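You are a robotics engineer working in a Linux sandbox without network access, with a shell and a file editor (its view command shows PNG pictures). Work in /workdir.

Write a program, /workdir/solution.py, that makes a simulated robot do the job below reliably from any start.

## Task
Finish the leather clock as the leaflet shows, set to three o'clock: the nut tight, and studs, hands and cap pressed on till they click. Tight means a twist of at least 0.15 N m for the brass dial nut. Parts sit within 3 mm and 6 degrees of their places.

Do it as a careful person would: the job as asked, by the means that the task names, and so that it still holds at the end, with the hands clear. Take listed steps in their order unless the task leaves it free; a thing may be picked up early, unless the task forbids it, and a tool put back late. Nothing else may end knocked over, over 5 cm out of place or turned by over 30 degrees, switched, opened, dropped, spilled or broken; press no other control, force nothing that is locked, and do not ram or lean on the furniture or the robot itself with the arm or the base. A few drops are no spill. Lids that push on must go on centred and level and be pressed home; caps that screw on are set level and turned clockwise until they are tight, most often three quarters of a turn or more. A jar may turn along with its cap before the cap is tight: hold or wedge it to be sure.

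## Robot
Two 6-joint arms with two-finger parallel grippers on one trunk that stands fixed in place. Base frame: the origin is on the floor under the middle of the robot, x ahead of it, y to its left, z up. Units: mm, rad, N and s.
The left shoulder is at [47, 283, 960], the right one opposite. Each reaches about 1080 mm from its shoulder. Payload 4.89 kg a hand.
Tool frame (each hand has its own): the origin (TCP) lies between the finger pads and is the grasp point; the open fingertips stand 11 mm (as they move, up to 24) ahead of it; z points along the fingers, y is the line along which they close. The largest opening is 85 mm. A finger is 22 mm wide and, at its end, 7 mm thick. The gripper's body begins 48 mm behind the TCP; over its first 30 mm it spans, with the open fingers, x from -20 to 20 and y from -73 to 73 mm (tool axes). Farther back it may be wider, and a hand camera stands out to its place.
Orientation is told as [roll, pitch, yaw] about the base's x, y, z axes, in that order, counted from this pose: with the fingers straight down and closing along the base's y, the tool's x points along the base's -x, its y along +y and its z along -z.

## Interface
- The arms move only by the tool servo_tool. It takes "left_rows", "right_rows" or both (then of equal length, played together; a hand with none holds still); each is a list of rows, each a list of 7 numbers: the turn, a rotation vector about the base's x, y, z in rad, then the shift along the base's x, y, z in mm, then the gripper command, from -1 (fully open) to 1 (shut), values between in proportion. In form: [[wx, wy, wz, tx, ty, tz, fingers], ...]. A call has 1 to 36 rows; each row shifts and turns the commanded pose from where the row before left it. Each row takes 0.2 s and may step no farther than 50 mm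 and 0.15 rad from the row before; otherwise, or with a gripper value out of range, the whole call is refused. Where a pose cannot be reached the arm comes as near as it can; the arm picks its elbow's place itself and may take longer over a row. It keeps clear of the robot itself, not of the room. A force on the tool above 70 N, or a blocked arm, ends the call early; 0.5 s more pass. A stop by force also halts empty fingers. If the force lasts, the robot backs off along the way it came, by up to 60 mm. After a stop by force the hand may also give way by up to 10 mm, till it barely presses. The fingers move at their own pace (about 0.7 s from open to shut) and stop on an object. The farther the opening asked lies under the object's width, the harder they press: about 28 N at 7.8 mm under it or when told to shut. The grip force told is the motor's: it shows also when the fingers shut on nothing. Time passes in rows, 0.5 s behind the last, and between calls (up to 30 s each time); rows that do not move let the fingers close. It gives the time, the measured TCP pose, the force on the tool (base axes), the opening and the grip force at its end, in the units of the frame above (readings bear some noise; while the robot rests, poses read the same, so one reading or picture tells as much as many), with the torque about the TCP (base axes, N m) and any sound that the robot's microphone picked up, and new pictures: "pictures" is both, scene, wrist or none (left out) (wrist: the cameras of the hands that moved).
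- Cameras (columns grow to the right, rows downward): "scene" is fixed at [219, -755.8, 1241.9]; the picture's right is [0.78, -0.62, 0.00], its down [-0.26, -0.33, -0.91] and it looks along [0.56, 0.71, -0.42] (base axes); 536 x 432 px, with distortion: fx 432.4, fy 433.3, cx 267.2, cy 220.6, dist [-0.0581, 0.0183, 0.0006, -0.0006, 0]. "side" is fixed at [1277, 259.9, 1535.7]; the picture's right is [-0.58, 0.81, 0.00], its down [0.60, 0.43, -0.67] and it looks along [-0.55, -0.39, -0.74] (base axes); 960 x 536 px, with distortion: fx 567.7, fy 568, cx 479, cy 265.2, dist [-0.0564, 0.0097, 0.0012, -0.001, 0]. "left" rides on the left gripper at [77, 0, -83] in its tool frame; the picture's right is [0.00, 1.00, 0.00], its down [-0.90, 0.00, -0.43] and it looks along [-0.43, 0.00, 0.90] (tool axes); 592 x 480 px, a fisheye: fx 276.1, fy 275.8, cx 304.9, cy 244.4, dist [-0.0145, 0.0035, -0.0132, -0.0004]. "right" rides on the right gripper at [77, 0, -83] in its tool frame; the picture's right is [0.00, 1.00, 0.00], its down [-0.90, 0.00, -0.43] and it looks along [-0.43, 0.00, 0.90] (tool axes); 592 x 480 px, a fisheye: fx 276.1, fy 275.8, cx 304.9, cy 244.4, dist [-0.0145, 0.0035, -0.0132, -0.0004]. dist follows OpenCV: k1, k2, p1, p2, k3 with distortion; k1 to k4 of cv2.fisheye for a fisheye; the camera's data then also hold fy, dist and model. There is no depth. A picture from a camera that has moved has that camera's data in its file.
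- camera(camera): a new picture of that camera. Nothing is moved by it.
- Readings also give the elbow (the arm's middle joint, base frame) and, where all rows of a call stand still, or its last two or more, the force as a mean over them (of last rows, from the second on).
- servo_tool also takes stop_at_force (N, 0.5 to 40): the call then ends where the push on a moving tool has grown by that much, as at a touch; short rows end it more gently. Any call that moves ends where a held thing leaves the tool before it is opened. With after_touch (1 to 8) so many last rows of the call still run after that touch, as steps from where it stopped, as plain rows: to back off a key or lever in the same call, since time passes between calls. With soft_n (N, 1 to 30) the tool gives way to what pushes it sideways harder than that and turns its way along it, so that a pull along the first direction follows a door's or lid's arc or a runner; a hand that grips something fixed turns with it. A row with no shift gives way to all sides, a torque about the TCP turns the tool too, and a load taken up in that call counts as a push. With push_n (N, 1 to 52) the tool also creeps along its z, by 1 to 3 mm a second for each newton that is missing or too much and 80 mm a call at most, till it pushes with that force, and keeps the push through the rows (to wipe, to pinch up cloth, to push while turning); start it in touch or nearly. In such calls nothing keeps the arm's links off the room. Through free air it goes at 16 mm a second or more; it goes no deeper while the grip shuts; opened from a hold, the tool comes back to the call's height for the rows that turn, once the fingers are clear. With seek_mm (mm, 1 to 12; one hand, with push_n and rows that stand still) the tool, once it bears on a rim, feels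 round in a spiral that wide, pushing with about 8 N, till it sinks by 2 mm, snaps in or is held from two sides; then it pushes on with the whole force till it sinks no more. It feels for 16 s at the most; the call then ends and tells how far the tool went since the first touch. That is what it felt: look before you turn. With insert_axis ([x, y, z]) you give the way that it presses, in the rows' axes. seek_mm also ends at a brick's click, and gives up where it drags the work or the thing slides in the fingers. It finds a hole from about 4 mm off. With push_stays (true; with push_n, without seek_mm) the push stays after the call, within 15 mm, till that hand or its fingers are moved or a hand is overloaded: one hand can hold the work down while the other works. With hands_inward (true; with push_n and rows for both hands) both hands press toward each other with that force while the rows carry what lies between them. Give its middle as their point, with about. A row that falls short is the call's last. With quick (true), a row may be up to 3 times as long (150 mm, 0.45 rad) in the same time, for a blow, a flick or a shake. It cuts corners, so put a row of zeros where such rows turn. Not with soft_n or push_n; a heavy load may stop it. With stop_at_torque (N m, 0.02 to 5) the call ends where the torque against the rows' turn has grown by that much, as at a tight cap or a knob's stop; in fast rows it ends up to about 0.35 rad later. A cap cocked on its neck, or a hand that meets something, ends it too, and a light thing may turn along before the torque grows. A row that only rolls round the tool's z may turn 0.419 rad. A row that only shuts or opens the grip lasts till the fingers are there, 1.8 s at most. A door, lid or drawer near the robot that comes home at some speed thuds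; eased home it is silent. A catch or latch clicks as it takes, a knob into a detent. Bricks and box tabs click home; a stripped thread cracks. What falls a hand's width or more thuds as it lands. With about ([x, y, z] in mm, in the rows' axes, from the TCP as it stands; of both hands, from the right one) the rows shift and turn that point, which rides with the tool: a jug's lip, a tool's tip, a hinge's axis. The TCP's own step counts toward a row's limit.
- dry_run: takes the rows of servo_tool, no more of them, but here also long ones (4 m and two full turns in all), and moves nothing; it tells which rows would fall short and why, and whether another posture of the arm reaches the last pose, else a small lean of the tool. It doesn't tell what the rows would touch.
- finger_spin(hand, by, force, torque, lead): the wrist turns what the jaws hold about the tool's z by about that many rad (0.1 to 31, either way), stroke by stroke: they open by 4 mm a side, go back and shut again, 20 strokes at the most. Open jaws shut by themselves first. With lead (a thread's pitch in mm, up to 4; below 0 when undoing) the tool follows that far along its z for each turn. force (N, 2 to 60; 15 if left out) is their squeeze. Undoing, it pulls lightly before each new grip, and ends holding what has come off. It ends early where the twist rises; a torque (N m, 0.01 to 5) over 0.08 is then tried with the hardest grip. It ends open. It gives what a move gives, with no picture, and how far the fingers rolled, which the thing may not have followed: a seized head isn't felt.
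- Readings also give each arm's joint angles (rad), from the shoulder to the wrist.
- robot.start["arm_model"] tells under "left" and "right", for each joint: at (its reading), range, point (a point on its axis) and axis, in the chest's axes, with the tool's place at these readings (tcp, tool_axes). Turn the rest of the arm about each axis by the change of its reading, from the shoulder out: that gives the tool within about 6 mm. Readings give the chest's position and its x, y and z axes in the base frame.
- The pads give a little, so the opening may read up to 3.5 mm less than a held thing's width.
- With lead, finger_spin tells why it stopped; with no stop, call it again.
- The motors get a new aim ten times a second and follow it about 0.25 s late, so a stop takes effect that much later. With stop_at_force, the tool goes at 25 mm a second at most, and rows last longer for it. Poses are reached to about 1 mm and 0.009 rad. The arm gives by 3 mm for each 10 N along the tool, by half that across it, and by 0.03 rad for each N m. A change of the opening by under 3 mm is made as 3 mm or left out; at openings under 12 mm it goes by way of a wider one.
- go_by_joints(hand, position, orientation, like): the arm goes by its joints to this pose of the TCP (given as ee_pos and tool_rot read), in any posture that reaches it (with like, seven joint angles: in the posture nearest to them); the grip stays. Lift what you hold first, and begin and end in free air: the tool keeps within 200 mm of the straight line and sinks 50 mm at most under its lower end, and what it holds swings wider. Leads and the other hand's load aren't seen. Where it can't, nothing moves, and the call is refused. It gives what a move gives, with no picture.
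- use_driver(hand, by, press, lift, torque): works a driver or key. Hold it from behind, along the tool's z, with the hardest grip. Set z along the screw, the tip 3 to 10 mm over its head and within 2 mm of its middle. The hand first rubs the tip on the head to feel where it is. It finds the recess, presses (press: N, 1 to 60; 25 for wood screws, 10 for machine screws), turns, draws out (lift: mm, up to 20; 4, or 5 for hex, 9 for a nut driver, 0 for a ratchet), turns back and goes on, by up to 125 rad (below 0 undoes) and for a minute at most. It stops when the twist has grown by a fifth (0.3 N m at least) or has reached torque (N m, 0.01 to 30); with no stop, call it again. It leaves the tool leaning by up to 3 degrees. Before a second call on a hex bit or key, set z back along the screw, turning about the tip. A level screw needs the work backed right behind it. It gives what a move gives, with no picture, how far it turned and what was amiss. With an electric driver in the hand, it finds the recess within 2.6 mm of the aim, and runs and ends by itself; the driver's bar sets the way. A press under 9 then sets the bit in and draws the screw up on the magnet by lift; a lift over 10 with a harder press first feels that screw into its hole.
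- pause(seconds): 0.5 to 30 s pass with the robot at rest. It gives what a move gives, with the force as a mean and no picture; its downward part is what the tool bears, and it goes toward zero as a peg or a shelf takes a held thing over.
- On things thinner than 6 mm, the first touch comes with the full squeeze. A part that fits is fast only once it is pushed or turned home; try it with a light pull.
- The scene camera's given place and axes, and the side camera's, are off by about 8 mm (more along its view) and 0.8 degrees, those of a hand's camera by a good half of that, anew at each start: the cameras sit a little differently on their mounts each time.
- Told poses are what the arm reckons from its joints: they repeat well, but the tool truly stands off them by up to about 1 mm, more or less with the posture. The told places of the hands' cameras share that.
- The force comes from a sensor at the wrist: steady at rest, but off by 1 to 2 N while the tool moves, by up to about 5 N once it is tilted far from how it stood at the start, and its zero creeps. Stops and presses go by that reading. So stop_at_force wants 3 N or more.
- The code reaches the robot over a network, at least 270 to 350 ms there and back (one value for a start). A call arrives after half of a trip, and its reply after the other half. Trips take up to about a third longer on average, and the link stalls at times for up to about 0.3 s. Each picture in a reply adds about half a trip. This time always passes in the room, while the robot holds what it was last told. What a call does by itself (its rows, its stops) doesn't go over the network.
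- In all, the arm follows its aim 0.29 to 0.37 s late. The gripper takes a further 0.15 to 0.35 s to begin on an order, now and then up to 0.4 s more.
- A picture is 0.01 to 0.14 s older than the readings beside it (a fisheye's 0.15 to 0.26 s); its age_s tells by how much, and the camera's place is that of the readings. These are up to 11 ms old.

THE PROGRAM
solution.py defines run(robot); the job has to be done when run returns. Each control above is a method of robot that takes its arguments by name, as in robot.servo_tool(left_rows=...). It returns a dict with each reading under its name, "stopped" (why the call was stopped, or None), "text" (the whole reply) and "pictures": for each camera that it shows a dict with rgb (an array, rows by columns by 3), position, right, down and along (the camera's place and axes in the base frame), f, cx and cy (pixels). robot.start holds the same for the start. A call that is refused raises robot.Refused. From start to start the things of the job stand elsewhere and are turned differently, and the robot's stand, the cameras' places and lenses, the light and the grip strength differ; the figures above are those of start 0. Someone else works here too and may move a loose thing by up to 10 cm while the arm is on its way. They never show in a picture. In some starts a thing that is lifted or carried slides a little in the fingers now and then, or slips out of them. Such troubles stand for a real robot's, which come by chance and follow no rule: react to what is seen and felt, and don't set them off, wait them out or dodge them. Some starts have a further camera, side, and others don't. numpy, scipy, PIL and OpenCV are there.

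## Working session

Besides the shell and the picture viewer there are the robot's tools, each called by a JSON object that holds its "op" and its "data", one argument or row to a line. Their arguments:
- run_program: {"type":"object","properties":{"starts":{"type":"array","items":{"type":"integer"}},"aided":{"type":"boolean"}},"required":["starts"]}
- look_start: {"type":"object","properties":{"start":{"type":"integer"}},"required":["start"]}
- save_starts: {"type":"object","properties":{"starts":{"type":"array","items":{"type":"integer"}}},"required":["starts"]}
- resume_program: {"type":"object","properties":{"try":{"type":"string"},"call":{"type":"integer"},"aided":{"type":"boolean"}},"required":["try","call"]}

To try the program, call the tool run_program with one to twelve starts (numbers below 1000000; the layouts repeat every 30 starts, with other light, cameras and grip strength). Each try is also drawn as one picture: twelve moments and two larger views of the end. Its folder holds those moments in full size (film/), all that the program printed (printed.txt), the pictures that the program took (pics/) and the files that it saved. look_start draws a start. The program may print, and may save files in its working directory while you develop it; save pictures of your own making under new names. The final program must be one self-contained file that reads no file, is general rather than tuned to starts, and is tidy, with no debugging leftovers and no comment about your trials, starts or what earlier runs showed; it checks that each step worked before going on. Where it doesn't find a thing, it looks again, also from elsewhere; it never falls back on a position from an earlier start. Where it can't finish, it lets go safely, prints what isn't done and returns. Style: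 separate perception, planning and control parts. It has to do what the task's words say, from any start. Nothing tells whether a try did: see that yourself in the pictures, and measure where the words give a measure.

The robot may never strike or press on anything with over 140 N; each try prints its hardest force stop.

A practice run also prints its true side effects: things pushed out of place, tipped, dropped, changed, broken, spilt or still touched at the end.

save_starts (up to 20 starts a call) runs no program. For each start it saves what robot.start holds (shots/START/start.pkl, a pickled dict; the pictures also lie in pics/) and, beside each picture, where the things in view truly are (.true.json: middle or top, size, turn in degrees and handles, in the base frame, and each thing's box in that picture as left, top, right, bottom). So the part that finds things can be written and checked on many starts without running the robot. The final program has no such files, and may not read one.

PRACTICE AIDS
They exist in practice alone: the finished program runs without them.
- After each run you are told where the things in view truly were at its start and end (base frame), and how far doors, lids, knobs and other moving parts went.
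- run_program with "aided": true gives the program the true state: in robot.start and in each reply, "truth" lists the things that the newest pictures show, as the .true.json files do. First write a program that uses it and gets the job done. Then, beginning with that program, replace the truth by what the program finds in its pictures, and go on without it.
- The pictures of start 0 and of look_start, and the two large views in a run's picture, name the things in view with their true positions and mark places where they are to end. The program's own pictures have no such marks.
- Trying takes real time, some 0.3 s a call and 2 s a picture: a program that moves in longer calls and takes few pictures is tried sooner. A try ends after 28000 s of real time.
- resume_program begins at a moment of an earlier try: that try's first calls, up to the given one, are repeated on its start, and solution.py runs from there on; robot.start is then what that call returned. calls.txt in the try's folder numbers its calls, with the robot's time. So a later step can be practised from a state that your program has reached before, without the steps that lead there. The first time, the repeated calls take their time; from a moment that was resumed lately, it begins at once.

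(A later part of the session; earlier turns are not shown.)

```bash
cd /workdir; cat src/c2_parts.py
```

```text
# =============================================== Perception: the parts ================================================

EDGE_FLOOR, EDGE_WORTH, PIN_WORTH, USUAL_BONUS = 0.03, 2.0, 2.0, 0.08


def attitudes(tilt, bearings, spins=(0,), span=360):
    return [about(2, np.radians(b)) @ about(1, np.radians(tilt)) @ about(2, np.radians(spin))
            for b in np.arange(bearings) * span / bearings for spin in spins]


class Shape:
    """A kind of part as points on its faces and edges. Its origin is the middle of the face that seats, z points up.

    `profile` is its outline as (radius, z, material), `guesses` the attitudes a fit starts from, `rests` the tilts at
    which it lies still (the usual one first) and `wall` the span of heights where the pads can hold it."""

    def __init__(self, name, count, profile, guesses, rests, wall, square=False, blade=None, streaked=False, step=1.3):
        self.name, self.count, self.square, self.blade, self.step = name, count, square, blade, step
        self.guesses, self.rests, self.wall = np.array(guesses), np.radians(rests), wall
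        self.radius = max(r for r, _, _ in profile)
        self.top, self.pin = max(z for _, z, _ in profile), -min(z for _, z, _ in profile)
        self.face_rows, self.edge_rows = [], []
        self.add_body(np.array(profile, float))
        if blade:
            self.add_blade(np.array(blade, float))
        faces, edges = np.vstack(self.face_rows).astype(np.float32), np.vstack(self.edge_rows).astype(np.float32)
        self.points, self.normals = faces[:, :3], faces[:, 3:6]
        self.areas, self.material = faces[:, 6], faces[:, 7].astype(int)
        self.marks = np.vstack([self.points, edges[:, :3]])
        self.tangents, self.sides = edges[:, 3:6], (edges[:, 6:9], edges[:, 9:])
        upright = np.abs(unit(self.tangents)[:, 2]) > 0.99
        self.creased = ((self.sides[0] * self.sides[1]).sum(1) < 0.88) | (streaked & upright)
        self.middle = np.array([0, 0, self.top / 2])
        self.reach = np.linalg.norm(self.points - self.middle, axis=1).max()

    def shares(self, length, scale=1.0):
        count = int(np.ceil(length / self.step / scale))
        return (np.arange(count)[:, None] + 0.5) / max(count, 1)

    def add_edge(self, first, last, one_side, other_side):
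        shares = self.shares(np.linalg.norm(last - first), 1.6)
        rest = np.r_[(last - first) / max(len(shares), 1), one_side, other_side]
        self.edge_rows.append(np.c_[first + shares * (last - first), np.tile(rest, (len(shares), 1))])

    def add_body(self, profile):
        slopes = unit(np.diff(profile[:, :2], axis=0))
        for i, (first, second) in enumerate(zip(profile, profile[1:])):
            sides = 4 if self.square and second[2] == BLACK else 8 if first[0] < 3 and second[0] < 3 else 16
            half = np.tan(np.pi / sides)
            length = np.linalg.norm((second - first)[:2])
            for angle in np.arange(sides) * 2 * np.pi / sides:
                out, across = heading(angle), heading(angle + np.pi / 2)
                normal, beside, before = (slopes[k, 0] * UP - slopes[k, 1] * heading(a)
                                          for k, a in ((i, angle), (i, angle + 2 * np.pi / sides), (i - 1, angle)))
                self.add_edge(*(r * (out + half * across) + z * UP for r, z, _ in (first, second)), normal, beside)
                self.add_edge(*(first[0] * (out + k * across) + first[1] * UP for k in (-half, half)), normal, before)
                for r, z, _ in first + self.shares(length) * (second - first):
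                    along = (2 * self.shares(2 * r * half) - 1) * half
                    normals = normal + (sides > 4) * -slopes[i, 1] * along * across
                    area = 2 * r * half * length / len(along) / len(self.shares(length))
                    points = r * (out + along * across) + z * UP
                    self.face_rows.append(np.c_[points, unit(normals), np.full((len(along), 2), (area, second[2]))])

    def add_blade(self, outline):
        for x in np.arange(self.radius + self.step / 2, outline[-1, 0], self.step):
            half = np.interp(x, *outline.T)
            ys = (2 * self.shares(2 * half)[:, 0] - 1) * half
            area = 2 * half / len(ys) * self.step
            self.face_rows += [[[x, y, z, 0, 0, up, area, BLACK]] for y in ys for z, up in ((1.5, 1), (0, -1))]
        for first, second in zip(outline, outline[1:]):
            for side in (-1, 1):
                self.add_edge(*(np.array([x, side * y, 0.75]) for x, y in (first, second)), UP, -UP)


def ring_profile(inner, outer, height, material):
    return [(r, z, material) for r, z in ((inner, height), (outer, height), (outer, 0), (inner, 0), (inner, height))]


def hand_shape(name, hub, hole, blade):
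    pitch, roll = np.radians([(0, 0), (11, 0), (23, 0), (-11, 0), (-22, 0), (-40, 0),
                              (0, 180), (-15, 180), (0, 90), (0, -90), (-15, 90), (-15, -90)]).T
    guesses = (about(2, np.radians(np.arange(0, 360, 6)))[:, None] @ about(1, pitch) @ about(0, roll)).reshape(-1, 3, 3)
    return Shape(name, 1, ring_profile(hole, hub, 8, BLACK), guesses, [0], (0, 8), blade=blade)


def ring_shape(name, hole, radius, height, material, step):
    guesses = attitudes(0, 1) + attitudes(25, 8) + attitudes(90, 12, span=180)
    return Shape(name, 1, ring_profile(hole, radius, height, material), guesses, [0], (0, height), step=step)


PIN = [(2.4, -6.8, SILVER), (1.25, -8, SILVER), (0, -8, SILVER)]
TURQUOISE = Shape(
    "turquoise stud", 1,
    [(0, 13.5, TEAL), (3.5, 13.1, TEAL), (7, 11.3, TEAL), (9.3, 8.5, TEAL), (11, 8.2, SILVER), (11, 0, SILVER),
     (2.4, 0, SILVER)] + PIN,
    attitudes(0, 1) + attitudes(40, 12) + attitudes(90, 16) + attitudes(147, 12) + attitudes(180, 1),
    [0, 39.4, 90], (0, 8.2))
PYRAMID = Shape(
    "pyramid stud", 3, [(0, 13, BLACK), (9, 8, BLACK), (9, 0, BLACK), (2.4, 0, BLACK)] + PIN,
    attitudes(0, 8, span=90) + attitudes(20, 8, (0, 30, 60)) + attitudes(46, 24, (0, 45)) + attitudes(90, 24)
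    + attitudes(151, 24),
    [0, 45.9, 90], (0, 8), square=True)
ROUND = Shape(
    "round stud", 8,
    [(r, z, SILVER) for r, z in ((0, 12), (3, 12), (6.4, 11.1), (8, 9.3), (8, 0), (2.4, 0))] + PIN,
    attitudes(0, 1) + attitudes(50, 16) + attitudes(90, 24) + attitudes(130, 16) + attitudes(166, 6),
    [90, 0, 49.8], (0, 9.3), step=1.1)
ROSETTE = ring_shape("rosette", 5.3, 26.2, 8, RED, 2.2)
NUT = ring_shape("nut", 5, 13.5, 9, BRASS, 1.5)
HOUR_HAND = hand_shape("hour hand", 8.5, 3.5, [(9, 2), (31, 2), (39, 6.2), (54, 0)])
MINUTE_HAND = hand_shape("minute hand", 7.5, 2.5, [(8, 2), (46, 2), (54, 6), (72, 0)])
CAP = Shape(
    "cap", 1, [(r, z, BRASS) for r, z in ((0, 12), (3, 11.5), (5.3, 10.3), (6.5, 9), (6.5, 0), (1.4, 0), (1.4, 0.3))],
    attitudes(0, 1) + attitudes(90, 12) + attitudes(159, 6), [0, 90], (0, 8), streaked=True, step=1.0)
SHAPES = (TURQUOISE, PYRAMID, ROUND, ROSETTE, NUT, HOUR_HAND, MINUTE_HAND, CAP)


class Part:
    """A shape at a pose, with how well pictures bear it out and how gripping it has gone."""

    def __init__(self, shape, pose, score=0.0, fill=1.0, trust=0.0):
        self.shape, self.pose, self.score, self.fill, self.merit, self.trust = shape, pose, score, fill, score, trust
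        self.sure, self.failed_grips, self.empty_grips = True, 0, 0

    @property
    def middle(self):
        return self.pose.apply(self.shape.middle)

    @property
    def points(self):
        return self.pose.apply(self.shape.points)

    @property
    def tilt(self):
        return np.arccos(np.clip(self.pose.R[2, 2], -1, 1))


def edge_field(rgb):
    """The direction of the edges as a doubled angle, so that both senses agree; longest on an edge's crest."""
    light = blur(np.log(rgb + 20), 0.8)
    slope = np.gradient(light, axis=0) + 1j * np.gradient(light, axis=1)
    doubled = -(slope ** 2).mean(-1)
    doubled /= cv2.dilate(np.abs(doubled).astype(np.float32), disc(3)) + EDGE_FLOOR ** 2
    return np.dstack([doubled.real, doubled.imag])


class Fitter:
    """Fits a kind of part to what several pictures show around one place."""
    CELL = 0.75

    def __init__(self, shape, place, views, scene, others=(), leeway=9.0):
        self.shape, self.shifts = shape, int(leeway / (2 * self.CELL))
        self.floor, self.support, self.dial = scene.floor, scene.support, scene.dial
        self.half = int(1.15 * shape.reach / (2 * self.CELL)) + 5
        size = 2 * (2 * (self.half + self.shifts) + 1)
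        steps = (np.arange(size) - (size - 1) / 2) * self.CELL
        self.place = np.array(place, float)
        grid = level_grid(place[0] + steps, place[1] + steps, place[2])
        materials, layer = np.unique(shape.material, return_inverse=True)
        self.layer = np.r_[layer, np.full(len(shape.tangents), len(materials))]
        self.corner, self.crops, self.strange = grid[0, 0], [], []
        for view in views:
            looks, seen = view.sample(grid, scene.materials(view))
            hidden = scene.screen.hides(grid, view.pose.p) | self.taken(others, view.pose.p, size)
            trust = (seen & ~hidden).astype(np.float32)[..., None]
            layers = [np.dstack([looks[..., material], np.ones_like(trust)]) for material in materials]
            layers.append(edge_field(view.sample(grid)[0]))
            strange = looks[..., [SILVER, BRASS, RED, TEAL]].sum(-1) + ramp(looks[..., BLACK], 0.6, 1)
            self.strange.append(np.minimum(strange, 1) * trust[..., 0])
            self.crops.append((view.pose.p, np.array([blur(layer * trust, 0.7) for layer in layers])))

    def taken(self, others, eye, size):
        """The cells of a crop that other parts fill."""
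        mask = np.zeros((size, size), np.uint8)
        for other in others:
            rays = other.points - eye
            on_crop = eye + rays * (self.corner[2] - eye[2]) / rays[:, 2:] - self.corner
            cells = np.round(on_crop[:, :2] / self.CELL).astype(int)
            mask[tuple(cells[((cells >= 0) & (cells < size)).all(1)].T)] = 1
        return cv2.dilate(mask, disc(2)) > 0

    def outline(self, middles, axes, eye):
        """For poses: where each of the shape's marks falls in a crop, and what its layer's two channels count there."""
        shape, axes = self.shape, axes.astype(np.float32)
        sight = unit(eye - middles).astype(np.float32)
        own = np.einsum("bi,bij->bj", sight, axes)
        facing = own @ shape.normals.T
        area = shape.areas * np.maximum(facing, 0) / sight[:, 2:]
        mirrored = 2 * facing * (axes[:, 2] @ shape.normals.T) - sight[:, 2:]
        shows = np.where(shape.material == SILVER, ramp(mirrored, -0.35, 0.45), np.float32(1))
        one, other = (own @ side.T > 0 for side in shape.sides)
        along = axes @ shape.tangents.T
        x, y = (along[:, i] - along[:, 2] * (sight[:, i] / sight[:, 2])[:, None] for i in (0, 1))
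        worth = EDGE_WORTH * np.where(shape.creased, one | other, one ^ other) / (np.hypot(x, y) + np.float32(1e-6))
        weights = np.array([np.c_[2 * area * shows, worth * (x * x - y * y)],
                            np.c_[-area * shows * shows, worth * 2 * x * y]])
        if shape.pin:
            below = shape.marks[:, 2] < 0
            x, y, z = shape.marks[below].T
            x, y = (c - z * (own[:, i] / (own[:, 2] + np.float32(1e-6)))[:, None] for i, c in enumerate((x, y)))
            out = np.maximum(np.abs(x), np.abs(y)) if shape.square else np.hypot(x, y)
            clear = ramp(out - shape.radius, -0.5, 0.5)
            in_front = (own[:, 2:] < 0) * np.where(shape.square, PIN_WORTH, np.nonzero(below)[0] >= len(shape.points))
            weights[..., below] *= PIN_WORTH * clear + in_front * (1 - clear)
        rays = axes @ (shape.marks - shape.middle).T.astype(np.float32) + (middles - eye)[..., None].astype(np.float32)
        cells = (rays[:, :2] * (np.float32(self.corner[2] - eye[2]) / rays[:, 2:])
                 + (eye - self.corner)[:2, None].astype(np.float32))
        return cells / np.float32(self.CELL), weights

    def scores(self, middles, axes):
        """The area that each pose explains less the area that speaks against it, and the area that is in sight."""
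        gain, in_sight, faces = 0.0, 0.0, len(self.shape.points)
        for eye, layers in self.crops:
            cells, weights = self.outline(middles, axes, eye)
            size = layers.shape[1]
            rows = np.clip(cells[:, 0], 0, size - 1) + (self.layer * size).astype(np.float32)
            found = cv2.remap(layers.reshape(-1, size, 2), np.ascontiguousarray(cells[:, 1]), rows, cv2.INTER_LINEAR)
            second = weights[1] * found[..., 1]
            gain, in_sight = gain + (weights[0] * found[..., 0] + second).sum(1), in_sight - second[:, :faces].sum(1)
        return gain / len(self.crops), in_sight / len(self.crops)

    def crowding(self, part):
        """The share of the band around a fit that is not bare bench either."""
        shares = []
        for (eye, _), strange in zip(self.crops, self.strange):
            own = self.taken([part], eye, len(strange)).astype(np.uint8)
            band = cv2.dilate(own, disc(6)) > cv2.dilate(own, disc(1))
            shares.append(strange[band].sum() / (band.sum() + 1))
        return np.mean(shares)

    def unrest(self, middles, axes):
        """How far poses float above the bench or sink into it."""
        points = (self.shape.points[::3] - self.shape.middle) @ np.swapaxes(axes, 1, 2) + middles[:, None]
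        return (np.maximum((self.floor.at(points) - points[..., 2]).max(1) + 0.1, 0)
                + np.maximum((points[..., 2] - self.support.at(points)).min(1) - 0.5, 0))

    def resting(self, axes, level):
        return level + 0.2 - (axes[:, 2] @ (self.shape.points - self.shape.middle).T).min(1)

    def scores_by_shift(self, middles, axes):
        """The poses' scores at every shift within the leeway, on a coarse grid."""
        width, total = 2 * self.half + 1, np.zeros((len(axes), (2 * self.shifts + 1) ** 2))
        for eye, layers in self.crops:
            coarse = np.array([cv2.resize(layer, None, fx=0.5, fy=0.5, interpolation=cv2.INTER_AREA)
                               for layer in layers])
            windows = sliding_window_view(np.moveaxis(coarse, -1, 0), (2 * self.shifts + 1,) * 2, (2, 3))
            windows = windows.reshape(2, -1, total.shape[1])
            for first in range(0, len(axes), 120):
                some = np.s_[first:first + 120]
                cells, weights = self.outline(middles[some], axes[some], eye)
                cells = np.clip(np.round((cells - 0.5) / 2).astype(np.int32) - self.shifts, 0, width - 1)
                bins = (self.layer * width + cells[:, 0]) * width + cells[:, 1]
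                for weight, window in zip(weights, windows):
                    used = weight != 0
                    starts = np.r_[0, np.cumsum(used.sum(1))]
                    pattern = csr_matrix((weight[used], bins[used], starts), (len(bins), len(window)), np.float32)
                    total[some] += pattern @ window
        return total / len(self.crops)

    def first_guesses(self, levels, count):
        """The best of the usual attitudes, each at its best shift."""
        axes = np.concatenate([self.shape.guesses] * len(levels))
        middles = np.tile(self.place, (len(axes), 1))
        middles[:, 2] = self.resting(axes, np.repeat(levels, len(self.shape.guesses)))
        total = self.scores_by_shift(middles, axes)
        shifts = np.stack(np.unravel_index(total.argmax(1), (2 * self.shifts + 1,) * 2), 1)
        middles[:, :2] += (shifts - self.shifts) * 2 * self.CELL
        order = np.argsort(np.minimum(self.unrest(middles, axes), 4) * 2 - total.max(1))
        chosen = [order[np.abs(axes[order, 2, 2] - np.cos(self.shape.rests[0])).round(2).argmin()]]
        telling = axes if self.shape.blade else axes[..., 2:]
        for i in order[:12 * count]:
            if len(chosen) < count and all(np.abs(telling[i] - telling[j]).max() > 0.4 for j in chosen):
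                chosen.append(i)
        return [(middles[i], axes[i]) for i in chosen]

    def refine(self, middle, axes, spread, rounds=9):
        """Improves a pose by sampling around it; the spread (mm) is for its shifts, then for its turns."""
        rng = np.random.default_rng(0)
        spread = np.array(spread, float) * np.r_[1, 1, 1, np.full(3, 1 / self.shape.reach)]
        ranks = np.log(10.5 / np.arange(1, 11))
        for _ in range(rounds):
            steps = rng.normal(size=(20, 6)) * spread
            steps = np.vstack([steps, -steps])
            middles, turned = middle + steps[:, :3], turn(steps[:, 3:]) @ axes
            best = steps[np.argsort(1.5 * self.unrest(middles, turned) ** 2 - self.scores(middles, turned)[0])[:10]]
            step = ranks @ best / ranks.sum()
            middle, axes = middle + step[:3], turn(step[3:]) @ axes
            spread = 0.5 * spread + 0.45 * np.sqrt(ranks @ best ** 2 / ranks.sum())
        gain, most = self.scores(middle[None], axes[None])
        score = gain[0] - 1.5 * self.unrest(middle[None], axes[None])[0] ** 2
        return Part(self.shape, Pose(middle - axes @ self.shape.middle, axes), score, score / (most[0] + 10))

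    def settled(self, part):
        """The same fit in the nearest attitude that rests on flat ground, where that explains the pictures as well."""
        tilt = self.shape.rests[np.abs(self.shape.rests - part.tilt).argmin()]
        if abs(tilt - part.tilt) > 0.3:
            return part
        axis = part.pose.R[:, 2]
        axes = turn(unit(np.cross(UP, axis)) * (tilt - part.tilt)) @ part.pose.R
        if self.shape.square and tilt > 0:
            axes = axes @ about(2, wrap(bearing(axes[2]), np.pi / 2))
        lowest = part.points[part.points[:, 2].argmin()]
        height = self.resting(axes[None], self.support.at(lowest))[0]
        steady = self.refine(np.r_[part.middle[:2], height], axes, (0.7, 0.7, 0, 0, 0, 1.5), 7)
        flat = np.ptp(self.support.at(part.points)) < 1
        return steady if steady.score > (0.8 if flat else 0.93) * part.score else part

    def best_resting(self, part):
        """The best of all attitudes in a fit's place, for a part that looks much the same however it lies."""
        heights = self.resting(self.shape.guesses, self.floor.at(part.middle))
        fits = [self.refine(np.r_[part.middle[:2], height], axes, (0.7, 0.7, 0, 0, 0, 1.5), 7)
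                for height, axes in zip(heights, self.shape.guesses)]
        odds = [fit.score * (0.9 if abs(fit.tilt - np.pi / 2) < 0.1 else 1) for fit in fits]
        return fits[np.argmax(odds)] if max(odds) >= 0.72 * part.score else part

    def fit(self, tries=3, expected=None):
        """The pose that explains the pictures best, with some favour for the usual attitude and an expected pose."""
        near = self.floor.at(self.place + level_grid(range(-9, 10, 3), range(-9, 10, 3), 0))
        levels = [level for level in np.unique(near) if abs(level + 8 - self.place[2]) < 14] or [self.place[2] - 8]
        parts = [self.refine(middle, axes, (1, 1, 1, 2.5, 2.5, 2))
                 for middle, axes in self.first_guesses(levels, tries)]
        usual = self.shape.rests[0]
        part = self.settled(max(parts, key=lambda fit: fit.score * (1 + USUAL_BONUS * (abs(fit.tilt - usual) < 0.25))))
        if expected:
            middle = np.r_[part.middle[:2], expected.middle[2]] if overlap(part, expected) else expected.middle
            likely = self.settled(self.refine(middle, expected.pose.R, (1.5, 1.5, 0.3, 1, 1, 2)))
            part = likely if likely.score * (1 + expected.trust) > part.score else part
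            part = self.best_resting(part) if self.shape is CAP else part
        plausible = ramp(self.crowding(part), 0.65, 0.15) * (not self.dial.teeters(part))
        part.merit = part.score * np.clip(part.fill / 0.7, 0, 1) * plausible
        return part


def best_views(views, place, relief, count):
    """The views that show a place most steeply and closely."""
    patch = place + level_grid((-8, 0, 8), (-8, 0, 8), 0)
    shown = [np.mean(view.sample(patch)[1] & ~relief.hides(patch, view.pose.p)) for view in views]
    worth = [share / np.linalg.norm(view.pose.p - place) ** 2 for share, view in zip(shown, views)]
    return [views[i] for i in np.argsort(worth)[::-1][:count] if worth[i] > 0]


def look_alikes(shape, looks, cell):
    """Cells where something of this kind may lie, the likeliest first."""
    own = looks[..., np.unique(shape.material[shape.points[:, 2] >= 0])].max(-1)
    own = blur(own - 0.6 * looks[..., SILVER] * (BLACK in shape.material), 0.55 * shape.radius / cell)
    peaks = np.argwhere((own >= cv2.dilate(own, disc(8 / cell))) & (own > 0.15))
    return peaks[np.argsort(-own[tuple(peaks.T)])]


def assign(fits, wanted):
    """The fits that together explain most, one to a place and no more of a kind than is wanted."""
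    fits = sorted((part for part in fits if part.merit > 8), key=lambda part: -part.merit)
    slots = [shape for shape, count in wanted.items() for _ in range(count)]
    sites, choice, table = [], {}, np.zeros((len(fits), len(slots)))
    for part in fits:
        site = next((i for i, first in enumerate(sites) if overlap(part, first)), len(sites))
        if site == len(sites):
            sites.append(part)
        for slot, shape in enumerate(slots):
            if shape is part.shape and not table[site, slot]:
                table[site, slot], choice[site, slot] = part.merit, part
    return [choice[pair] for pair in zip(*linear_sum_assignment(table, maximize=True)) if pair in choice]


def overlap(part, other):
    return min(np.linalg.norm((a.points - b.middle)[:, :2], axis=1).min() / b.shape.radius
               for a, b in ((part, other), (other, part))) < 0.3


def stands_at(part, home):
    return part.tilt < 0.3 and np.linalg.norm((part.pose.p - home.p) * [1, 1, 0.5]) < 2.5


def looks_bare(view, part):
    """Whether a picture shows nothing but even ground where a part should be."""
    steps = np.arange(-part.shape.radius - 2, part.shape.radius + 2)
    rgb, seen = view.sample(part.middle + level_grid(steps, steps, 0))
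    return seen.all() and np.ptp(np.percentile(blur(np.log(rgb + 15), 1), (4, 96), (0, 1)), axis=0).max() < 0.24


def other_end(part, scene):
    """Where a clock hand's hub would lie if its fit were the wrong way round."""
    place = part.pose.apply([part.shape.blade[-2][0], 0, 0])
    return np.r_[place[:2], max(scene.floor.at(place), scene.bench.table) + 8]


def find_parts(wanted, views, scene, known=(), margin=70.0, near=None):
    """Searches the mat and the table around it, or just near one place, for so many parts of each kind."""
    cell, bench = 1.5, scene.bench
    grid = bench.pose.apply(level_grid(np.arange(-margin, MAT_DEPTH + margin, cell),
                                       np.arange(-MAT_HALF - margin, MAT_HALF + margin, cell), 0))
    grid[..., 2] = np.maximum(scene.floor.at(grid), bench.table) + 7
    looks, weight = mean_over(views, map(scene.materials, views), grid, relief=scene.screen)
    taken = Relief(bench.sheets)
    for part in known:
        taken.add_points(part.points)
    looks *= (ramp(weight, 0, 0.2) * (taken.grown(2).at(grid) == 0))[..., None]
    if near is not None:
        looks *= np.linalg.norm((grid - near)[..., :2], axis=-1, keepdims=True) < 160

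    def fitted(shape, place, others):
        chosen = best_views(views, place, scene.screen, 5)
        if not chosen:
            return Part(shape, Pose(place, np.eye(3)))
        part = Fitter(shape, place, chosen, scene, others, 6.0).fit(2)
        part.merit *= ramp(bench.beyond_mat(part.middle), 1.1 * margin, 0.4 * margin) * ramp(len(chosen), 0.7, 2.5)
        return part

    places = [(shape, grid[tuple(peak)]) for shape, count in wanted.items() if count
              for peak in look_alikes(shape, looks, cell)[:shape.count + 8]]
    fits = [fitted(shape, place, known) for shape, place in places]
    fits += [fitted(part.shape, other_end(part, scene), known) for part in assign(fits, wanted) if part.shape.blade]
    found = assign(fits, wanted)
    for shape, place in places:
        close = [part for part in found if np.linalg.norm(part.points - place, axis=1).min() < shape.radius + 12
                 and np.linalg.norm(part.middle - place) > part.shape.radius + 3]
        if close and not shape.blade:
            fits.append(fitted(shape, place, list(known) + close))
    return assign(fits, wanted)


def map_clutter(views, bench, parts, least_size):
    """Heights of what stands around the mat and is no part: low things beside it, leaning sheets behind it."""
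    grid = level_grid(Relief.XS[::2], Relief.YS[::2], bench.table)
    strange = [np.minimum(bench.materials(view).sum(-1), 1) for view in views]
    (low, weight), (high, _) = (mean_over(views, strange, grid + rise * UP, 0.45) for rise in (3, 35))
    own = Relief(np.zeros_like(bench.ground.heights))
    for part in parts:
        own.add_points(part.points)
    at_parts = own.grown(4).at(grid) > 0
    outside = (bench.beyond_mat(grid) > 6) & (grid[..., 0] > bench.table_edge + 15) & ~at_parts
    low, high = (((layer[..., 0] > 0.55) & outside).astype(np.uint8) for layer in (low, high))
    local = bench.pose.inverse().apply(grid)
    behind = local[..., 0] > MAT_DEPTH + 22
    things = cv2.morphologyEx(cv2.morphologyEx(low | high, cv2.MORPH_OPEN, disc(2)), cv2.MORPH_CLOSE, disc(2))
    things = np.where(at_parts, cv2.dilate(things, disc(4)), cv2.dilate(things, disc(1)))
    things *= (local[..., 0] < MAT_DEPTH) | (np.abs(local[..., 1]) > MAT_HALF + 10)
    _, labels, stats, _ = cv2.connectedComponentsWithStats(cv2.morphologyEx(low * behind, cv2.MORPH_OPEN, disc(1)))
    sheets = (labels > 0) & (2 * stats[:, 2:4].max(1) > least_size)[labels] | behind & (weight < 0.02)
    shadow = np.maximum.accumulate(cv2.dilate(sheets.astype(np.uint8), np.ones((3, 9))), 0)
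    depth = 2 * np.cumsum(shadow, 0).astype(np.float32)
    depth = np.maximum(depth, cv2.dilate(depth * (depth > 40), np.ones((1, 35))))
    heights = things * (bench.table + 41), (depth > 0) * (bench.table + np.minimum(1.75 * depth + 4, 245))
    return [cv2.resize(layer.astype(np.float32), None, fx=2, fy=2, interpolation=cv2.INTER_NEAREST)
            for layer in heights]
```

```bash
cd /workdir; cat dev/lib.py dev/st.py dev/trace.py dev/build.sh dev/ed.py; cat src/d_hand.py
```

```text
import pickle,glob,os,time,sys
for _f in sorted(glob.glob('/workdir/src/[abc]*_*.py')): exec(compile(open(_f).read(),_f,'exec'))
sys.path.insert(0,'/workdir/dev')
from truth import things
np.set_printoptions(precision=2,suppress=True,linewidth=170)
IDENT=Pose(np.zeros(3),np.eye(3))
def save(im,name='a'): cv2.imwrite('/workdir/v/%s.png'%name,np.clip(im,0,255).astype(np.uint8)[...,::-1] if im.ndim==3 else np.clip(im,0,255).astype(np.uint8))
def tile(ims,cols):
    ims=list(ims); h=max(i.shape[0] for i in ims); w=max(i.shape[1] for i in ims)
    ims=[np.pad(i if i.ndim==3 else np.dstack([i]*3),((0,h-i.shape[0]),(0,w-i.shape[1]),(0,0))) for i in ims]
    while len(ims)%cols: ims.append(ims[0]*0)
    return np.vstack([np.hstack(ims[i:i+cols]) for i in range(0,len(ims),cols)])
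def mosaic0(views,xs,ys,z,p=8):
    G=level_grid(xs,ys,z); num=0;den=1e-12
    for v in views:
        c,ok=v.sample(G); d=v.pose.p-G; w=ok*(d[...,2]/np.linalg.norm(d,axis=-1))**p/(d[...,2]/200)**4
        num=num+c*w[...,None]; den=den+w
    return num/den[...,None]
KS=[1,2,3,5,7,9,11,13,14,15,17,22,26,27,28]
def closeups(D):
    out={}
    for d in D:
        if d['tag']=='close': out.setdefault(tuple(d['thing']['centre']),[]).append(d)
    res=[]
    for c,ds in out.items():
        t0=ds[0]['thing']; t=min([t for t in ds[1]['truth'] if t['name']==t0['name']] or [t0],key=lambda t:np.linalg.norm(np.array(t['centre'])-c))
        res.append((t,[d['view'] for d in ds]))
    return res
def crop(v,c,half=22,s=3):
    c=np.array(c,float); R=frame(c-v.pose.p,np.array([0,-1.,0])); a=np.arange(-half,half,1/s)
    return v.sample(c+a[None,:,None]*R[:,0]+a[:,None,None]*R[:,1])[0]
def get(k):
    D,cal=pickle.load(open('/workdir/dev/cache%d.pkl'%k,'rb'))
    cal={s:(Pose(*cal[s][:2]),cal[s][2]) for s in SIDES}
    for d in D: d['view']=View(d['pic'],d['width'],cal[d['side']][0])
    for s in SIDES:
        t=mat_tint([d['view'] for d in D if d['side']==s and d['tag']=='cal'],cal[s][1])
        for d in D:
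            if d['side']==s: d['view'].tint=t
    return D,cal
NAMES={'round silver stud':ROUND,'black pyramid stud':PYRAMID,'short hour hand':HOUR_HAND,'leather rosette':ROSETTE,'brass dial nut':NUT,'turquoise stud':TURQUOISE}
def scene(k):
    D,cal=get(k); V=[d['view'] for d in D if d['tag']=='survey']
    B=Bench(find_mat(V,cal['left'][1][2]-30),V)
    return D,cal,V,B
def true_dial(d):
    t=[t for t in d['truth'] if t['name']=='leather clock dial']
    if not t: return None
    a=np.radians(t[0]['yaw']+90); return Dial(np.r_[t[0]['centre'][:2],773.4]-11*heading(a),a)
def bbox_centre(p):
    s=p.shape; return p.pose.apply((s.points.min(0)+s.points.max(0))/2)
def overlay(v,part,c,half=22,s=3):
    c=np.array(c,float); R=frame(c-v.pose.p,np.array([0,-1.,0])); im=np.ascontiguousarray(crop(v,c,half,s))
    P=part.points; n=part.shape.normals@part.pose.R.T; ray=P-v.pose.p
    q=(v.pose.p+ray*(((c-v.pose.p)@R[:,2])/(ray@R[:,2]))[:,None]-c)@R[:,:2]; q=((q+half)*s).astype(np.float32)
    z=part.shape.points[:,2]; x=part.shape.points[:,0]
    for m,col in (((z>=0)&(x<=part.shape.radius+.1),(255,0,0)),(z<0,(0,0,255)),(x>part.shape.radius+.1,(0,0,255))):
        if m.any(): cv2.polylines(im,[np.round(cv2.convexHull(q[m])).astype(np.int32)],True,col,1)
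    return im
def run_views(r):
    out=[]
    for d in pickle.load(open('/workdir/runs/%s/views.pkl'%r,'rb')):
        out.append(d)
    return out
def mkview(d):
    p,R=d['told']; pic=dict(rgb=cv2.imdecode(d['jpg'],1),f=d['f'][0],fy=d['f'][1],cx=d['c'][0],cy=d['c'][1],dist=d['dist'],position=p,right=R[:,0],down=R[:,1],along=R[:,2])
    return View(pic,d['width'],Pose(*d['mount']),d['tint'])
class Replay:
    """scene + views of the fits logged in a run"""
    def __init__(s,run):
        s.D=run_views(run); s.F,s.maps=pickle.load(open('/workdir/runs/%s/fits.pkl'%run,'rb')); s.V={}
    def view(s,n):
        if n not in s.V: s.V[n]=mkview(s.D[n])
        return s.V[n]
    def part(s,t): return Part([x for x in SHAPES if x.name==t[0]][0],Pose(t[1],t[2]),fill=t[3],trust=t[4])
    def at(s,vlast):
        """the fit whose log line says v<vlast>"""
        return [f for f in s.F if f['views'] and f['views'][-1]==vlast-1 and f['leeway']>5][0]
    def scene(s,f):
        st=f['state']; B=Bench.__new__(Bench); B.pose=Pose(*st['mat']); B.level=B.pose.p[2]; B.table=B.level-MAT_THICKNESS; B.table_edge=st['edge']
        B.ground=Relief(np.repeat((B.table*(Relief.XS>=B.table_edge))[:,None],len(Relief.YS),1))
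        for block in (MAT,RAIL)+BOARDS: B.ground.add_flat(B.pose.apply(corners_of(block)))
        B.clutter,B.sheets=[cv2.resize(m.astype(np.float32),None,fx=2,fy=2,interpolation=0) for m in s.maps]
        d=Dial(*st['dial']); d.fitted=[([x for x in SHAPES if x.name==n][0],Pose(p,R)) for n,p,R in st['fitted']]
        sc=Scene(B,d); sc.loose=[s.part(t) for t in st['loose']]
        me=[p for p in sc.loose if np.allclose(p.pose.p,f['part'][1])]
        return sc,(me[0] if me else s.part(f['part'])),[s.view(n) for n in f['views']]
def dp(p): return '%s %s tilt %d x%s score %.0f fill %.2f merit %.0f'%(p.shape.name,p.middle,np.degrees(p.tilt),p.pose.R[:,0],p.score,p.fill,p.merit)
import re,glob,sys,numpy as np
rows=[]
for f in sum([glob.glob('/workdir/runs/%s*/log.txt'%p) for p in sys.argv[1:]],[]):
    for l in open(f):
        m=re.search(r'fit (.*?) \[(.*?)\] tilt (\d+) b\S+ fill (\S+) merit (\S+) moved (\S+) (?:truth d\[(.*?)\] tilt (\S+))?',l)
        if m:
            d=np.linalg.norm(np.array(m[7].split(),float)[:2]) if m[7] else -1
            rows.append((m[1],float(m[4]),float(m[5]),d,f.split('/')[3],l.split()[-1],m[3]))
for n in sorted(set(r[0] for r in rows)):
    T=np.array([r[1:3] for r in rows if r[0]==n and r[3]<5]); F=np.array([r[1:3] for r in rows if r[0]==n and r[3]>=5]).reshape(-1,2)
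    print(n,len(T),'true low fill',np.sort(T[:,0])[:6],'merit',np.sort(T[:,1])[:6],'med',np.median(T[:,1]),'| false',len(F),np.sort(F[:,0])[::-1][:5],np.sort(F[:,1])[::-1][:6])
for r in rows:
    if r[3]<5 and r[1]<0.5: print(r)


# ---- dev trace ----
import time, pickle, traceback, builtins
np.set_printoptions(precision=1, suppress=True, linewidth=200)
_LOG = open('log.txt', 'w'); _S = {'t': 0.0, 'truth': [], 'n': 0, 'calls': 0}; _VIEWS = []; _T0 = time.time()
def log(*a):
    _LOG.write('%5.0f c%d ' % (_S['t'], _S['calls']) + ' '.join(('%.2f' % x if isinstance(x, (float, np.floating)) else str(x)) for x in a) + '\n'); _LOG.flush()
def print(*a):
    log('PRINT', *a); builtins.print('%d' % _S['t'], *a)
    import sys
    if sys.exc_info()[0] not in (None, Mishap, Stuck): log(traceback.format_exc()); builtins.print(traceback.format_exc()[-500:])
def _mem():
    except Exception: return []
def wrapm(cls, name, before=None, after=None):
    f = getattr(cls, name)
    def g(self, *a, **k):
        if before: before(self, *a, **k)
        r = f(self, *a, **k)
        if after: after(r, self, *a, **k)
        return r
    setattr(cls, name, g)
_TN = {'round stud': 'round silver stud', 'pyramid stud': 'black pyramid stud', 'hour hand': 'short hour hand', 'rosette': 'leather rosette', 'nut': 'brass dial nut', 'turquoise stud': 'turquoise stud'}
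def truth_of(part):
    s = part.shape; c = part.pose.apply((s.points.min(0) + s.points.max(0)) / 2)
    T = [t for t in _S['truth'] if t['name'] == _TN.get(s.name)]
    if not T: return ''
    t = min(T, key=lambda t: np.linalg.norm(t['centre'] - c))
    return 'truth d%s tilt %s' % (np.array(t['centre']) - c, t.get('tilt'))
def dpart(p): return '%s %s tilt %d b%d fill %.2f merit %d' % (p.shape.name, p.middle, np.degrees(p.tilt), np.degrees(bearing(p.pose.R[:, 0 if p.shape.blade or p.tilt < .05 else 2])), p.fill, p.merit)
class _Robot:
    def __init__(s, r): s.r = r; s.start = r.start; s.Refused = r.Refused
    def __getattr__(s, n):
        f = getattr(s.r, n)
        def g(**k):
            r = f(**k); _S['calls'] += 1; _S['t'] = r.get('time_s', _S['t'])
            if r.get('truth'): _S['truth'] = r['truth']
            if r.get('heard'): log('   heard', r['heard'])
            if r.get('stopped') and 'stop_at_force' not in k: log('   stopped', n, r['stopped'])
            return r
        return g
def _look(v, h):
    v.n = len(_VIEWS)
    _VIEWS.append(dict(n=len(_VIEWS), side=h.side, jpg=cv2.imencode('.webp', v.rgb.astype(np.uint8), [cv2.IMWRITE_WEBP_QUALITY, 95])[1], f=v.focal, c=v.centre, dist=v.dist, told=(v.told.p, v.told.R), width=v.width, mount=(h.mount.p, h.mount.R), tint=h.tint, truth=_S['truth'], t=_S['t']))
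wrapm(Hand, 'look', after=_look)
def _known(r, L):
    _S['maps'] = [m[::2, ::2].astype(np.float16) for m in (L.scene.bench.clutter, L.scene.bench.sheets)]
    log('KNOWN', len(L.scene.loose), 'dial', L.scene.dial.centre, np.degrees(L.scene.dial.noon), 'mat', L.scene.bench.pose.p, np.degrees(bearing(L.scene.bench.pose.R[:, 0])), 'edge', L.scene.bench.table_edge, 'real %d' % (time.time() - _T0))
wrapm(Lookout, 'get_to_know', after=_known)
_fp = find_parts
def find_parts(*a):
    r = _fp(*a); log('  found', len(r), 'v%d' % len(_VIEWS))
    for p in r:
        if len(r) < 6 or p.fill < 0.5: log('     ', dpart(p), truth_of(p))
    return r
wrapm(Lookout, 'find_dial', after=lambda r, L: log('  find_dial', L.scene.dial.centre, np.degrees(L.scene.dial.noon), 'v%d' % len(_VIEWS)))
_FITS = []
def _pp(p): return (p.shape.name, p.pose.p.copy(), p.pose.R.copy(), p.fill, p.trust)
def _state(L): sc = L.scene; return dict(mat=(sc.bench.pose.p, sc.bench.pose.R), edge=sc.bench.table_edge, dial=(sc.dial.centre, sc.dial.noon), fitted=[(s.name, p.p, p.R) for s, p in sc.dial.fitted], loose=[_pp(p) for p in sc.loose])
def _refit(r, L, part, views, leeway=9.0):
    _FITS.append(dict(state=_state(L), part=_pp(part), fit=_pp(r), views=[v.n for v in views], leeway=leeway))
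    if leeway > 5: log('  fit', dpart(r), 'moved %.1f' % np.linalg.norm(r.middle - part.middle), truth_of(r), 'v%d' % len(_VIEWS))
wrapm(Lookout, 'refit', after=_refit)
wrapm(Lookout, 'last_look', after=lambda r, L, h, p, v: log('  last look', r, 'offset', h.offset, 'v%d' % len(_VIEWS)))
wrapm(Clockmaker, 'install', before=lambda m, s: log('SEAT', s.name, 'real %d' % (time.time() - _T0), 'MB', *_mem()))
def _mv(m, h, mv):
    T = mv.taken @ mv.grip
    log('  move', mv.side, 'cost', mv.cost, 'risk', mv.risk, 'el %d' % np.degrees(np.arcsin(min(1, -T.R[2, 2]))), 'lean %d' % np.degrees(np.arccos(np.clip(-mv.grip.R[2, 2], -1, 1))), 'w', mv.width, mv.opening, 'pull' if mv.pull is not None else 'seat' if mv.rest is None else 'rest %s tilt %d' % (mv.rest.p, np.degrees(np.arccos(np.clip(mv.rest.R[2, 2], -1, 1)))), '' if mv.pull is None else mv.pull)
wrapm(Clockmaker, 'hover', before=_mv)
wrapm(Clockmaker, 'take', after=lambda r, m, h, p, mv, v: log('  held', h.load.pose.p, 'vs plan', h.load.pose.p - mv.grip.inverse().p, 'w', h.width))
_follow = Hand.follow
def _f(self, poses, step=45.0, rest=0, **o):
    f0 = self.force; r = _follow(self, poses, step, rest, **o)
    e = self.pose.p - poses[-1].p
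    if self.stopped or np.linalg.norm(e) > 1.8 or _S.get('v'): log('    follow', o.get('stop_at_force', ''), 'err', e, 'tool', e @ self.pose.R, 'dF', self.force - f0, 'STOP' if self.stopped else '')
    return r
Hand.follow = _f
def _fin(r, m, h, home, seat, start, gap):
    e = h.pose.p - home.p; log('  in at', e, 'tool', (e * [1, 1, 0]) @ home.R, 'gap', gap, 'pecks', _S['n'], 'w', h.width, 'v%d' % len(_VIEWS)); _S['n'] = 0
wrapm(Clockmaker, 'feel_in', after=_fin)
def _ro(g, place): _S['n'] += 1; log('    miss', place)
wrapm(Guess, 'rule_out', before=_ro)
_fh = find_hole
def find_hole(view, guess):
    r = _fh(view, guess); log('  hole', r - guess); return r
_te = turn_error
def turn_error(*a):
    r = _te(*a); log('  turn error', np.degrees(r), 'v%d' % len(_VIEWS)); return r
wrapm(Clockmaker, 'push_on', after=lambda r, m, s, f: log('  pushed', f, 'height', r))
wrapm(Hand, 'spin', after=lambda r, h, **k: log('  spin', h.pose.p, h.stopped, [l for l in h.reading['text'].split('\n') if 'roll' in l or 'twist' in l][:2]))
wrapm(Clockmaker, 'sits_in', after=lambda r, m, s: log('  sits_in', r))
wrapm(Lookout, 'shows_in', after=lambda r, m, s: log('  shows_in', r))
_run = run
def run(robot):
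    try: _run(_Robot(robot))
    except Exception: log(traceback.format_exc()); builtins.print(traceback.format_exc()[-700:])
    finally:
        pickle.dump(_VIEWS, open('views.pkl', 'wb')); pickle.dump((_FITS, _S.get('maps')), open('fits.pkl', 'wb')); log('END real %d' % (time.time() - _T0))
cd /workdir; cat src/a_geom.py src/b_view.py src/c[1-4]_*.py src/d_hand.py src/e_look.py src/f_task.py > solution.py
[ "$1" = final ] || cat dev/trace.py >> solution.py
python -m pyflakes solution.py 2>/dev/null; python -m py_compile solution.py; wc -l solution.py
def sub(f,a,b,n=1):
    f='/workdir/src/'+f; s=open(f).read(); assert s.count(a)>=1,(f,a); open(f,'w').write(s.replace(a,b) if n==0 else s.replace(a,b,n))
def between(f,a,b,new):
    f='/workdir/src/'+f; s=open(f).read(); i=s.index(a); j=s.index(b,i+1) if b else len(s); open(f,'w').write(s[:i]+new+s[j:])


# ====================================================== Control =======================================================

class Mishap(Exception):
    """Something went otherwise than planned; the work can go on after a fresh look."""


class Stuck(Exception):
    """The job can't be finished."""


class Hand:
    """One arm with its gripper and camera."""

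    def __init__(self, robot, side):
        self.robot, self.side = robot, side
        self.reading = robot.start
        self.aim = self.told
        self.opening, self.load = 85.0, None
        self.offset = np.zeros(3)
        self.mount, self.tint = Pose(np.zeros(3), np.eye(3)), (0, 0)
        self.clicks, self.stopped = 0, None

    def read(self, name):
        return np.array(self.reading[f"{self.side}_{name}"], float)

    @property
    def told(self):
        return Pose(self.read("ee_pos"), Rotation.from_euler("xyz", self.read("tool_rot")).as_matrix() @ DOWNWARD)

    @property
    def pose(self):
        """The tool's pose, in keeping with where its camera was last told to be."""
        return self.told.shifted(self.offset)

    @property
    def width(self):
        return float(self.read("width"))

    @property
    def force(self):
        return self.read("mean force" if f"{self.side}_mean force" in self.reading else "force")

    @property
    def points(self):
        """Points on the gripper and on what it holds, in tool axes."""
        held = [self.load.points] if self.load else []
        return np.vstack(gripper_points(round(max(self.width, self.opening))) + held)[::2]

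    def note(self, reply):
        self.reading, self.stopped = reply, reply["stopped"]
        self.clicks += any(word in str(reply.get("heard")) for word in ("snap", "click"))

    def play(self, steps, **options):
        """Sends steps (turn and shift) in as few calls as can be."""
        fingers = float(np.clip(1 - 2 * self.opening / 85, -1, 1))
        rows = [[float(v) for v in step] + [fingers] for step in steps]
        for first in range(0, len(rows), 36):
            self.note(self.robot.servo_tool(**{f"{self.side}_rows": rows[first:first + 36]}, **options))
            if self.stopped:
                self.aim = self.told
                break
        if self.load and self.opening == 0 and self.width < 4:
            raise Mishap(f"the {self.load.shape.name} has slipped out")

    def follow(self, poses, step=45.0, rest=0, **options):
        """Moves through poses; says whether it got to the end without a stop."""
        steps, before = [], self.force
        for pose in poses:
            pose = pose.shifted(-self.offset)
            move = np.r_[turn_between(self.aim.R, pose.R), pose.p - self.aim.p]
            count = int(max(1, np.ceil(np.linalg.norm(move[:3]) / 0.145), np.ceil(np.linalg.norm(move[3:]) / step)))
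            steps += [move / count] * count
            self.aim = pose
        self.play(steps + [np.zeros(6)] * rest, **options)
        told = self.told
        if np.linalg.norm(told.p - self.aim.p) < 1.5:
            self.aim = Pose(self.aim.p + 0.4 * (told.p - self.aim.p),
                            turn(0.3 * turn_between(self.aim.R, told.R)) @ self.aim.R)
        elif not options or np.linalg.norm(self.force - before) < 2:
            self.aim = told
        return not self.stopped

    def settle(self, pose, tolerance=0.4, tries=2):
        """Works off what the arm falls short of a pose."""
        for _ in range(tries):
            error = pose.p - self.pose.p
            if np.linalg.norm(error) < tolerance:
                break
            self.follow([Pose(self.aim.p + self.offset + error, pose.R)], rest=1)

    def rise(self, height, step=45.0):
        self.follow([self.pose.shifted(height * UP)], step)

    def grip(self, opening):
        self.opening = opening
        self.play([np.zeros(6)])

    def let_go(self, play=4.0):
        self.load = None
        self.grip(min(self.width + 2 * play + 1, 85))

    def spin(self, **options):
        self.load = None
        self.note(self.robot.finger_spin(hand=self.side, **options))
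        self.aim, self.opening = self.told, self.width

    def look(self):
        view = View(self.robot.camera(camera=self.side)["pictures"][self.side], self.width, self.mount, self.tint)
        self.offset = view.tool.p - self.told.p
        return view


class Arms:
    """Moves the two hands through free air, one at a time."""
    PARK = {"right": Pose([430, -520, 1010], DOWNWARD), "left": Pose([430, 520, 1010], DOWNWARD)}

    def __init__(self, robot):
        self.hands = {side: Hand(robot, side) for side in SIDES}
        self.parked, self.active, self.scene = set(), "right", None
        self.start_level = min(hand.pose.p[2] for hand in self.hands.values())
        self.keep_above(self.start_level - 90, 1100)

    @property
    def clicks(self):
        return sum(hand.clicks for hand in self.hands.values())

    def keep_above(self, level, wall):
        """Until the bench is known: a level ceiling, and a slope that begins at some distance."""
        heights = level + np.clip(1.75 * (Relief.XS - wall), 0, 170)
        self.transit = self.viewing = Space(Relief(np.repeat(heights[:, None], len(Relief.YS), 1)))

    def keep_off(self, scene):
        """Ways and viewpoints stay high enough to clear the dial even where it has been moved unseen."""
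        self.scene, bench = scene, scene.bench
        things = np.maximum(scene.obstacles().grown(8).heights + 10, (bench.ground.heights > 0) * (bench.level + 46))
        self.transit = Space(Relief(np.maximum(things, (bench.ground.heights > 0) * (bench.level + CEILING))))
        halo = Relief(things)
        halo.add_flat(scene.dial.centre + 105 * CIRCLE + (SHAFT_HEIGHT + 6) * UP)
        self.viewing = Space(halo)

    def park(self, side):
        if side not in self.parked:
            self.cross(self.hands[side], self.PARK[side], False)
            self.parked.add(side)

    def cross(self, hand, goal, guarded):
        if guarded and hand.load:
            self.carry(hand, goal)
        elif not hand.follow(route(hand.side, hand.pose, goal, self.transit, hand.points) + [goal] * (not guarded)):
            raise Mishap(f"the {hand.side} arm was stopped on its way")
        elif guarded and not hand.follow([goal], 5, 1, stop_at_force=10):
            raise Mishap(f"the {hand.side} hand met something")

    def carry(self, hand, goal):
        """Carries a part slowly and just above things, so that it would not fall far."""
        space = Space(Relief(np.maximum(self.scene.obstacles().grown(3).heights, self.scene.bench.level + 2) + 8))
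        way = route(hand.side, hand.pose, goal, space, hand.points, low=True)
        if not hand.follow(way + [goal], 12, 1, stop_at_force=12):
            raise Mishap(f"the {hand.side} hand was stopped as it carried it")

    def travel(self, side, goal, guarded=True):
        for other in set(SIDES) - {side}:
            self.park(other)
        self.parked.discard(side)
        self.active = side
        self.cross(self.hands[side], goal, guarded)

    def view(self, side, eyes, target, eye_costs=0.0, spin=None):
        """A picture of the target from the best of the eyes, or None if the hand can get to none."""
        hand = self.hands[side]
        pose = viewpoint(side, hand.pose, np.reshape(eyes, (-1, 3)), eye_costs, np.array(target), self.viewing, spin)
        if pose is None:
            return None
        hand.opening = hand.opening if hand.load else 85.0
        self.travel(side, pose, False)
        return hand.look()
```

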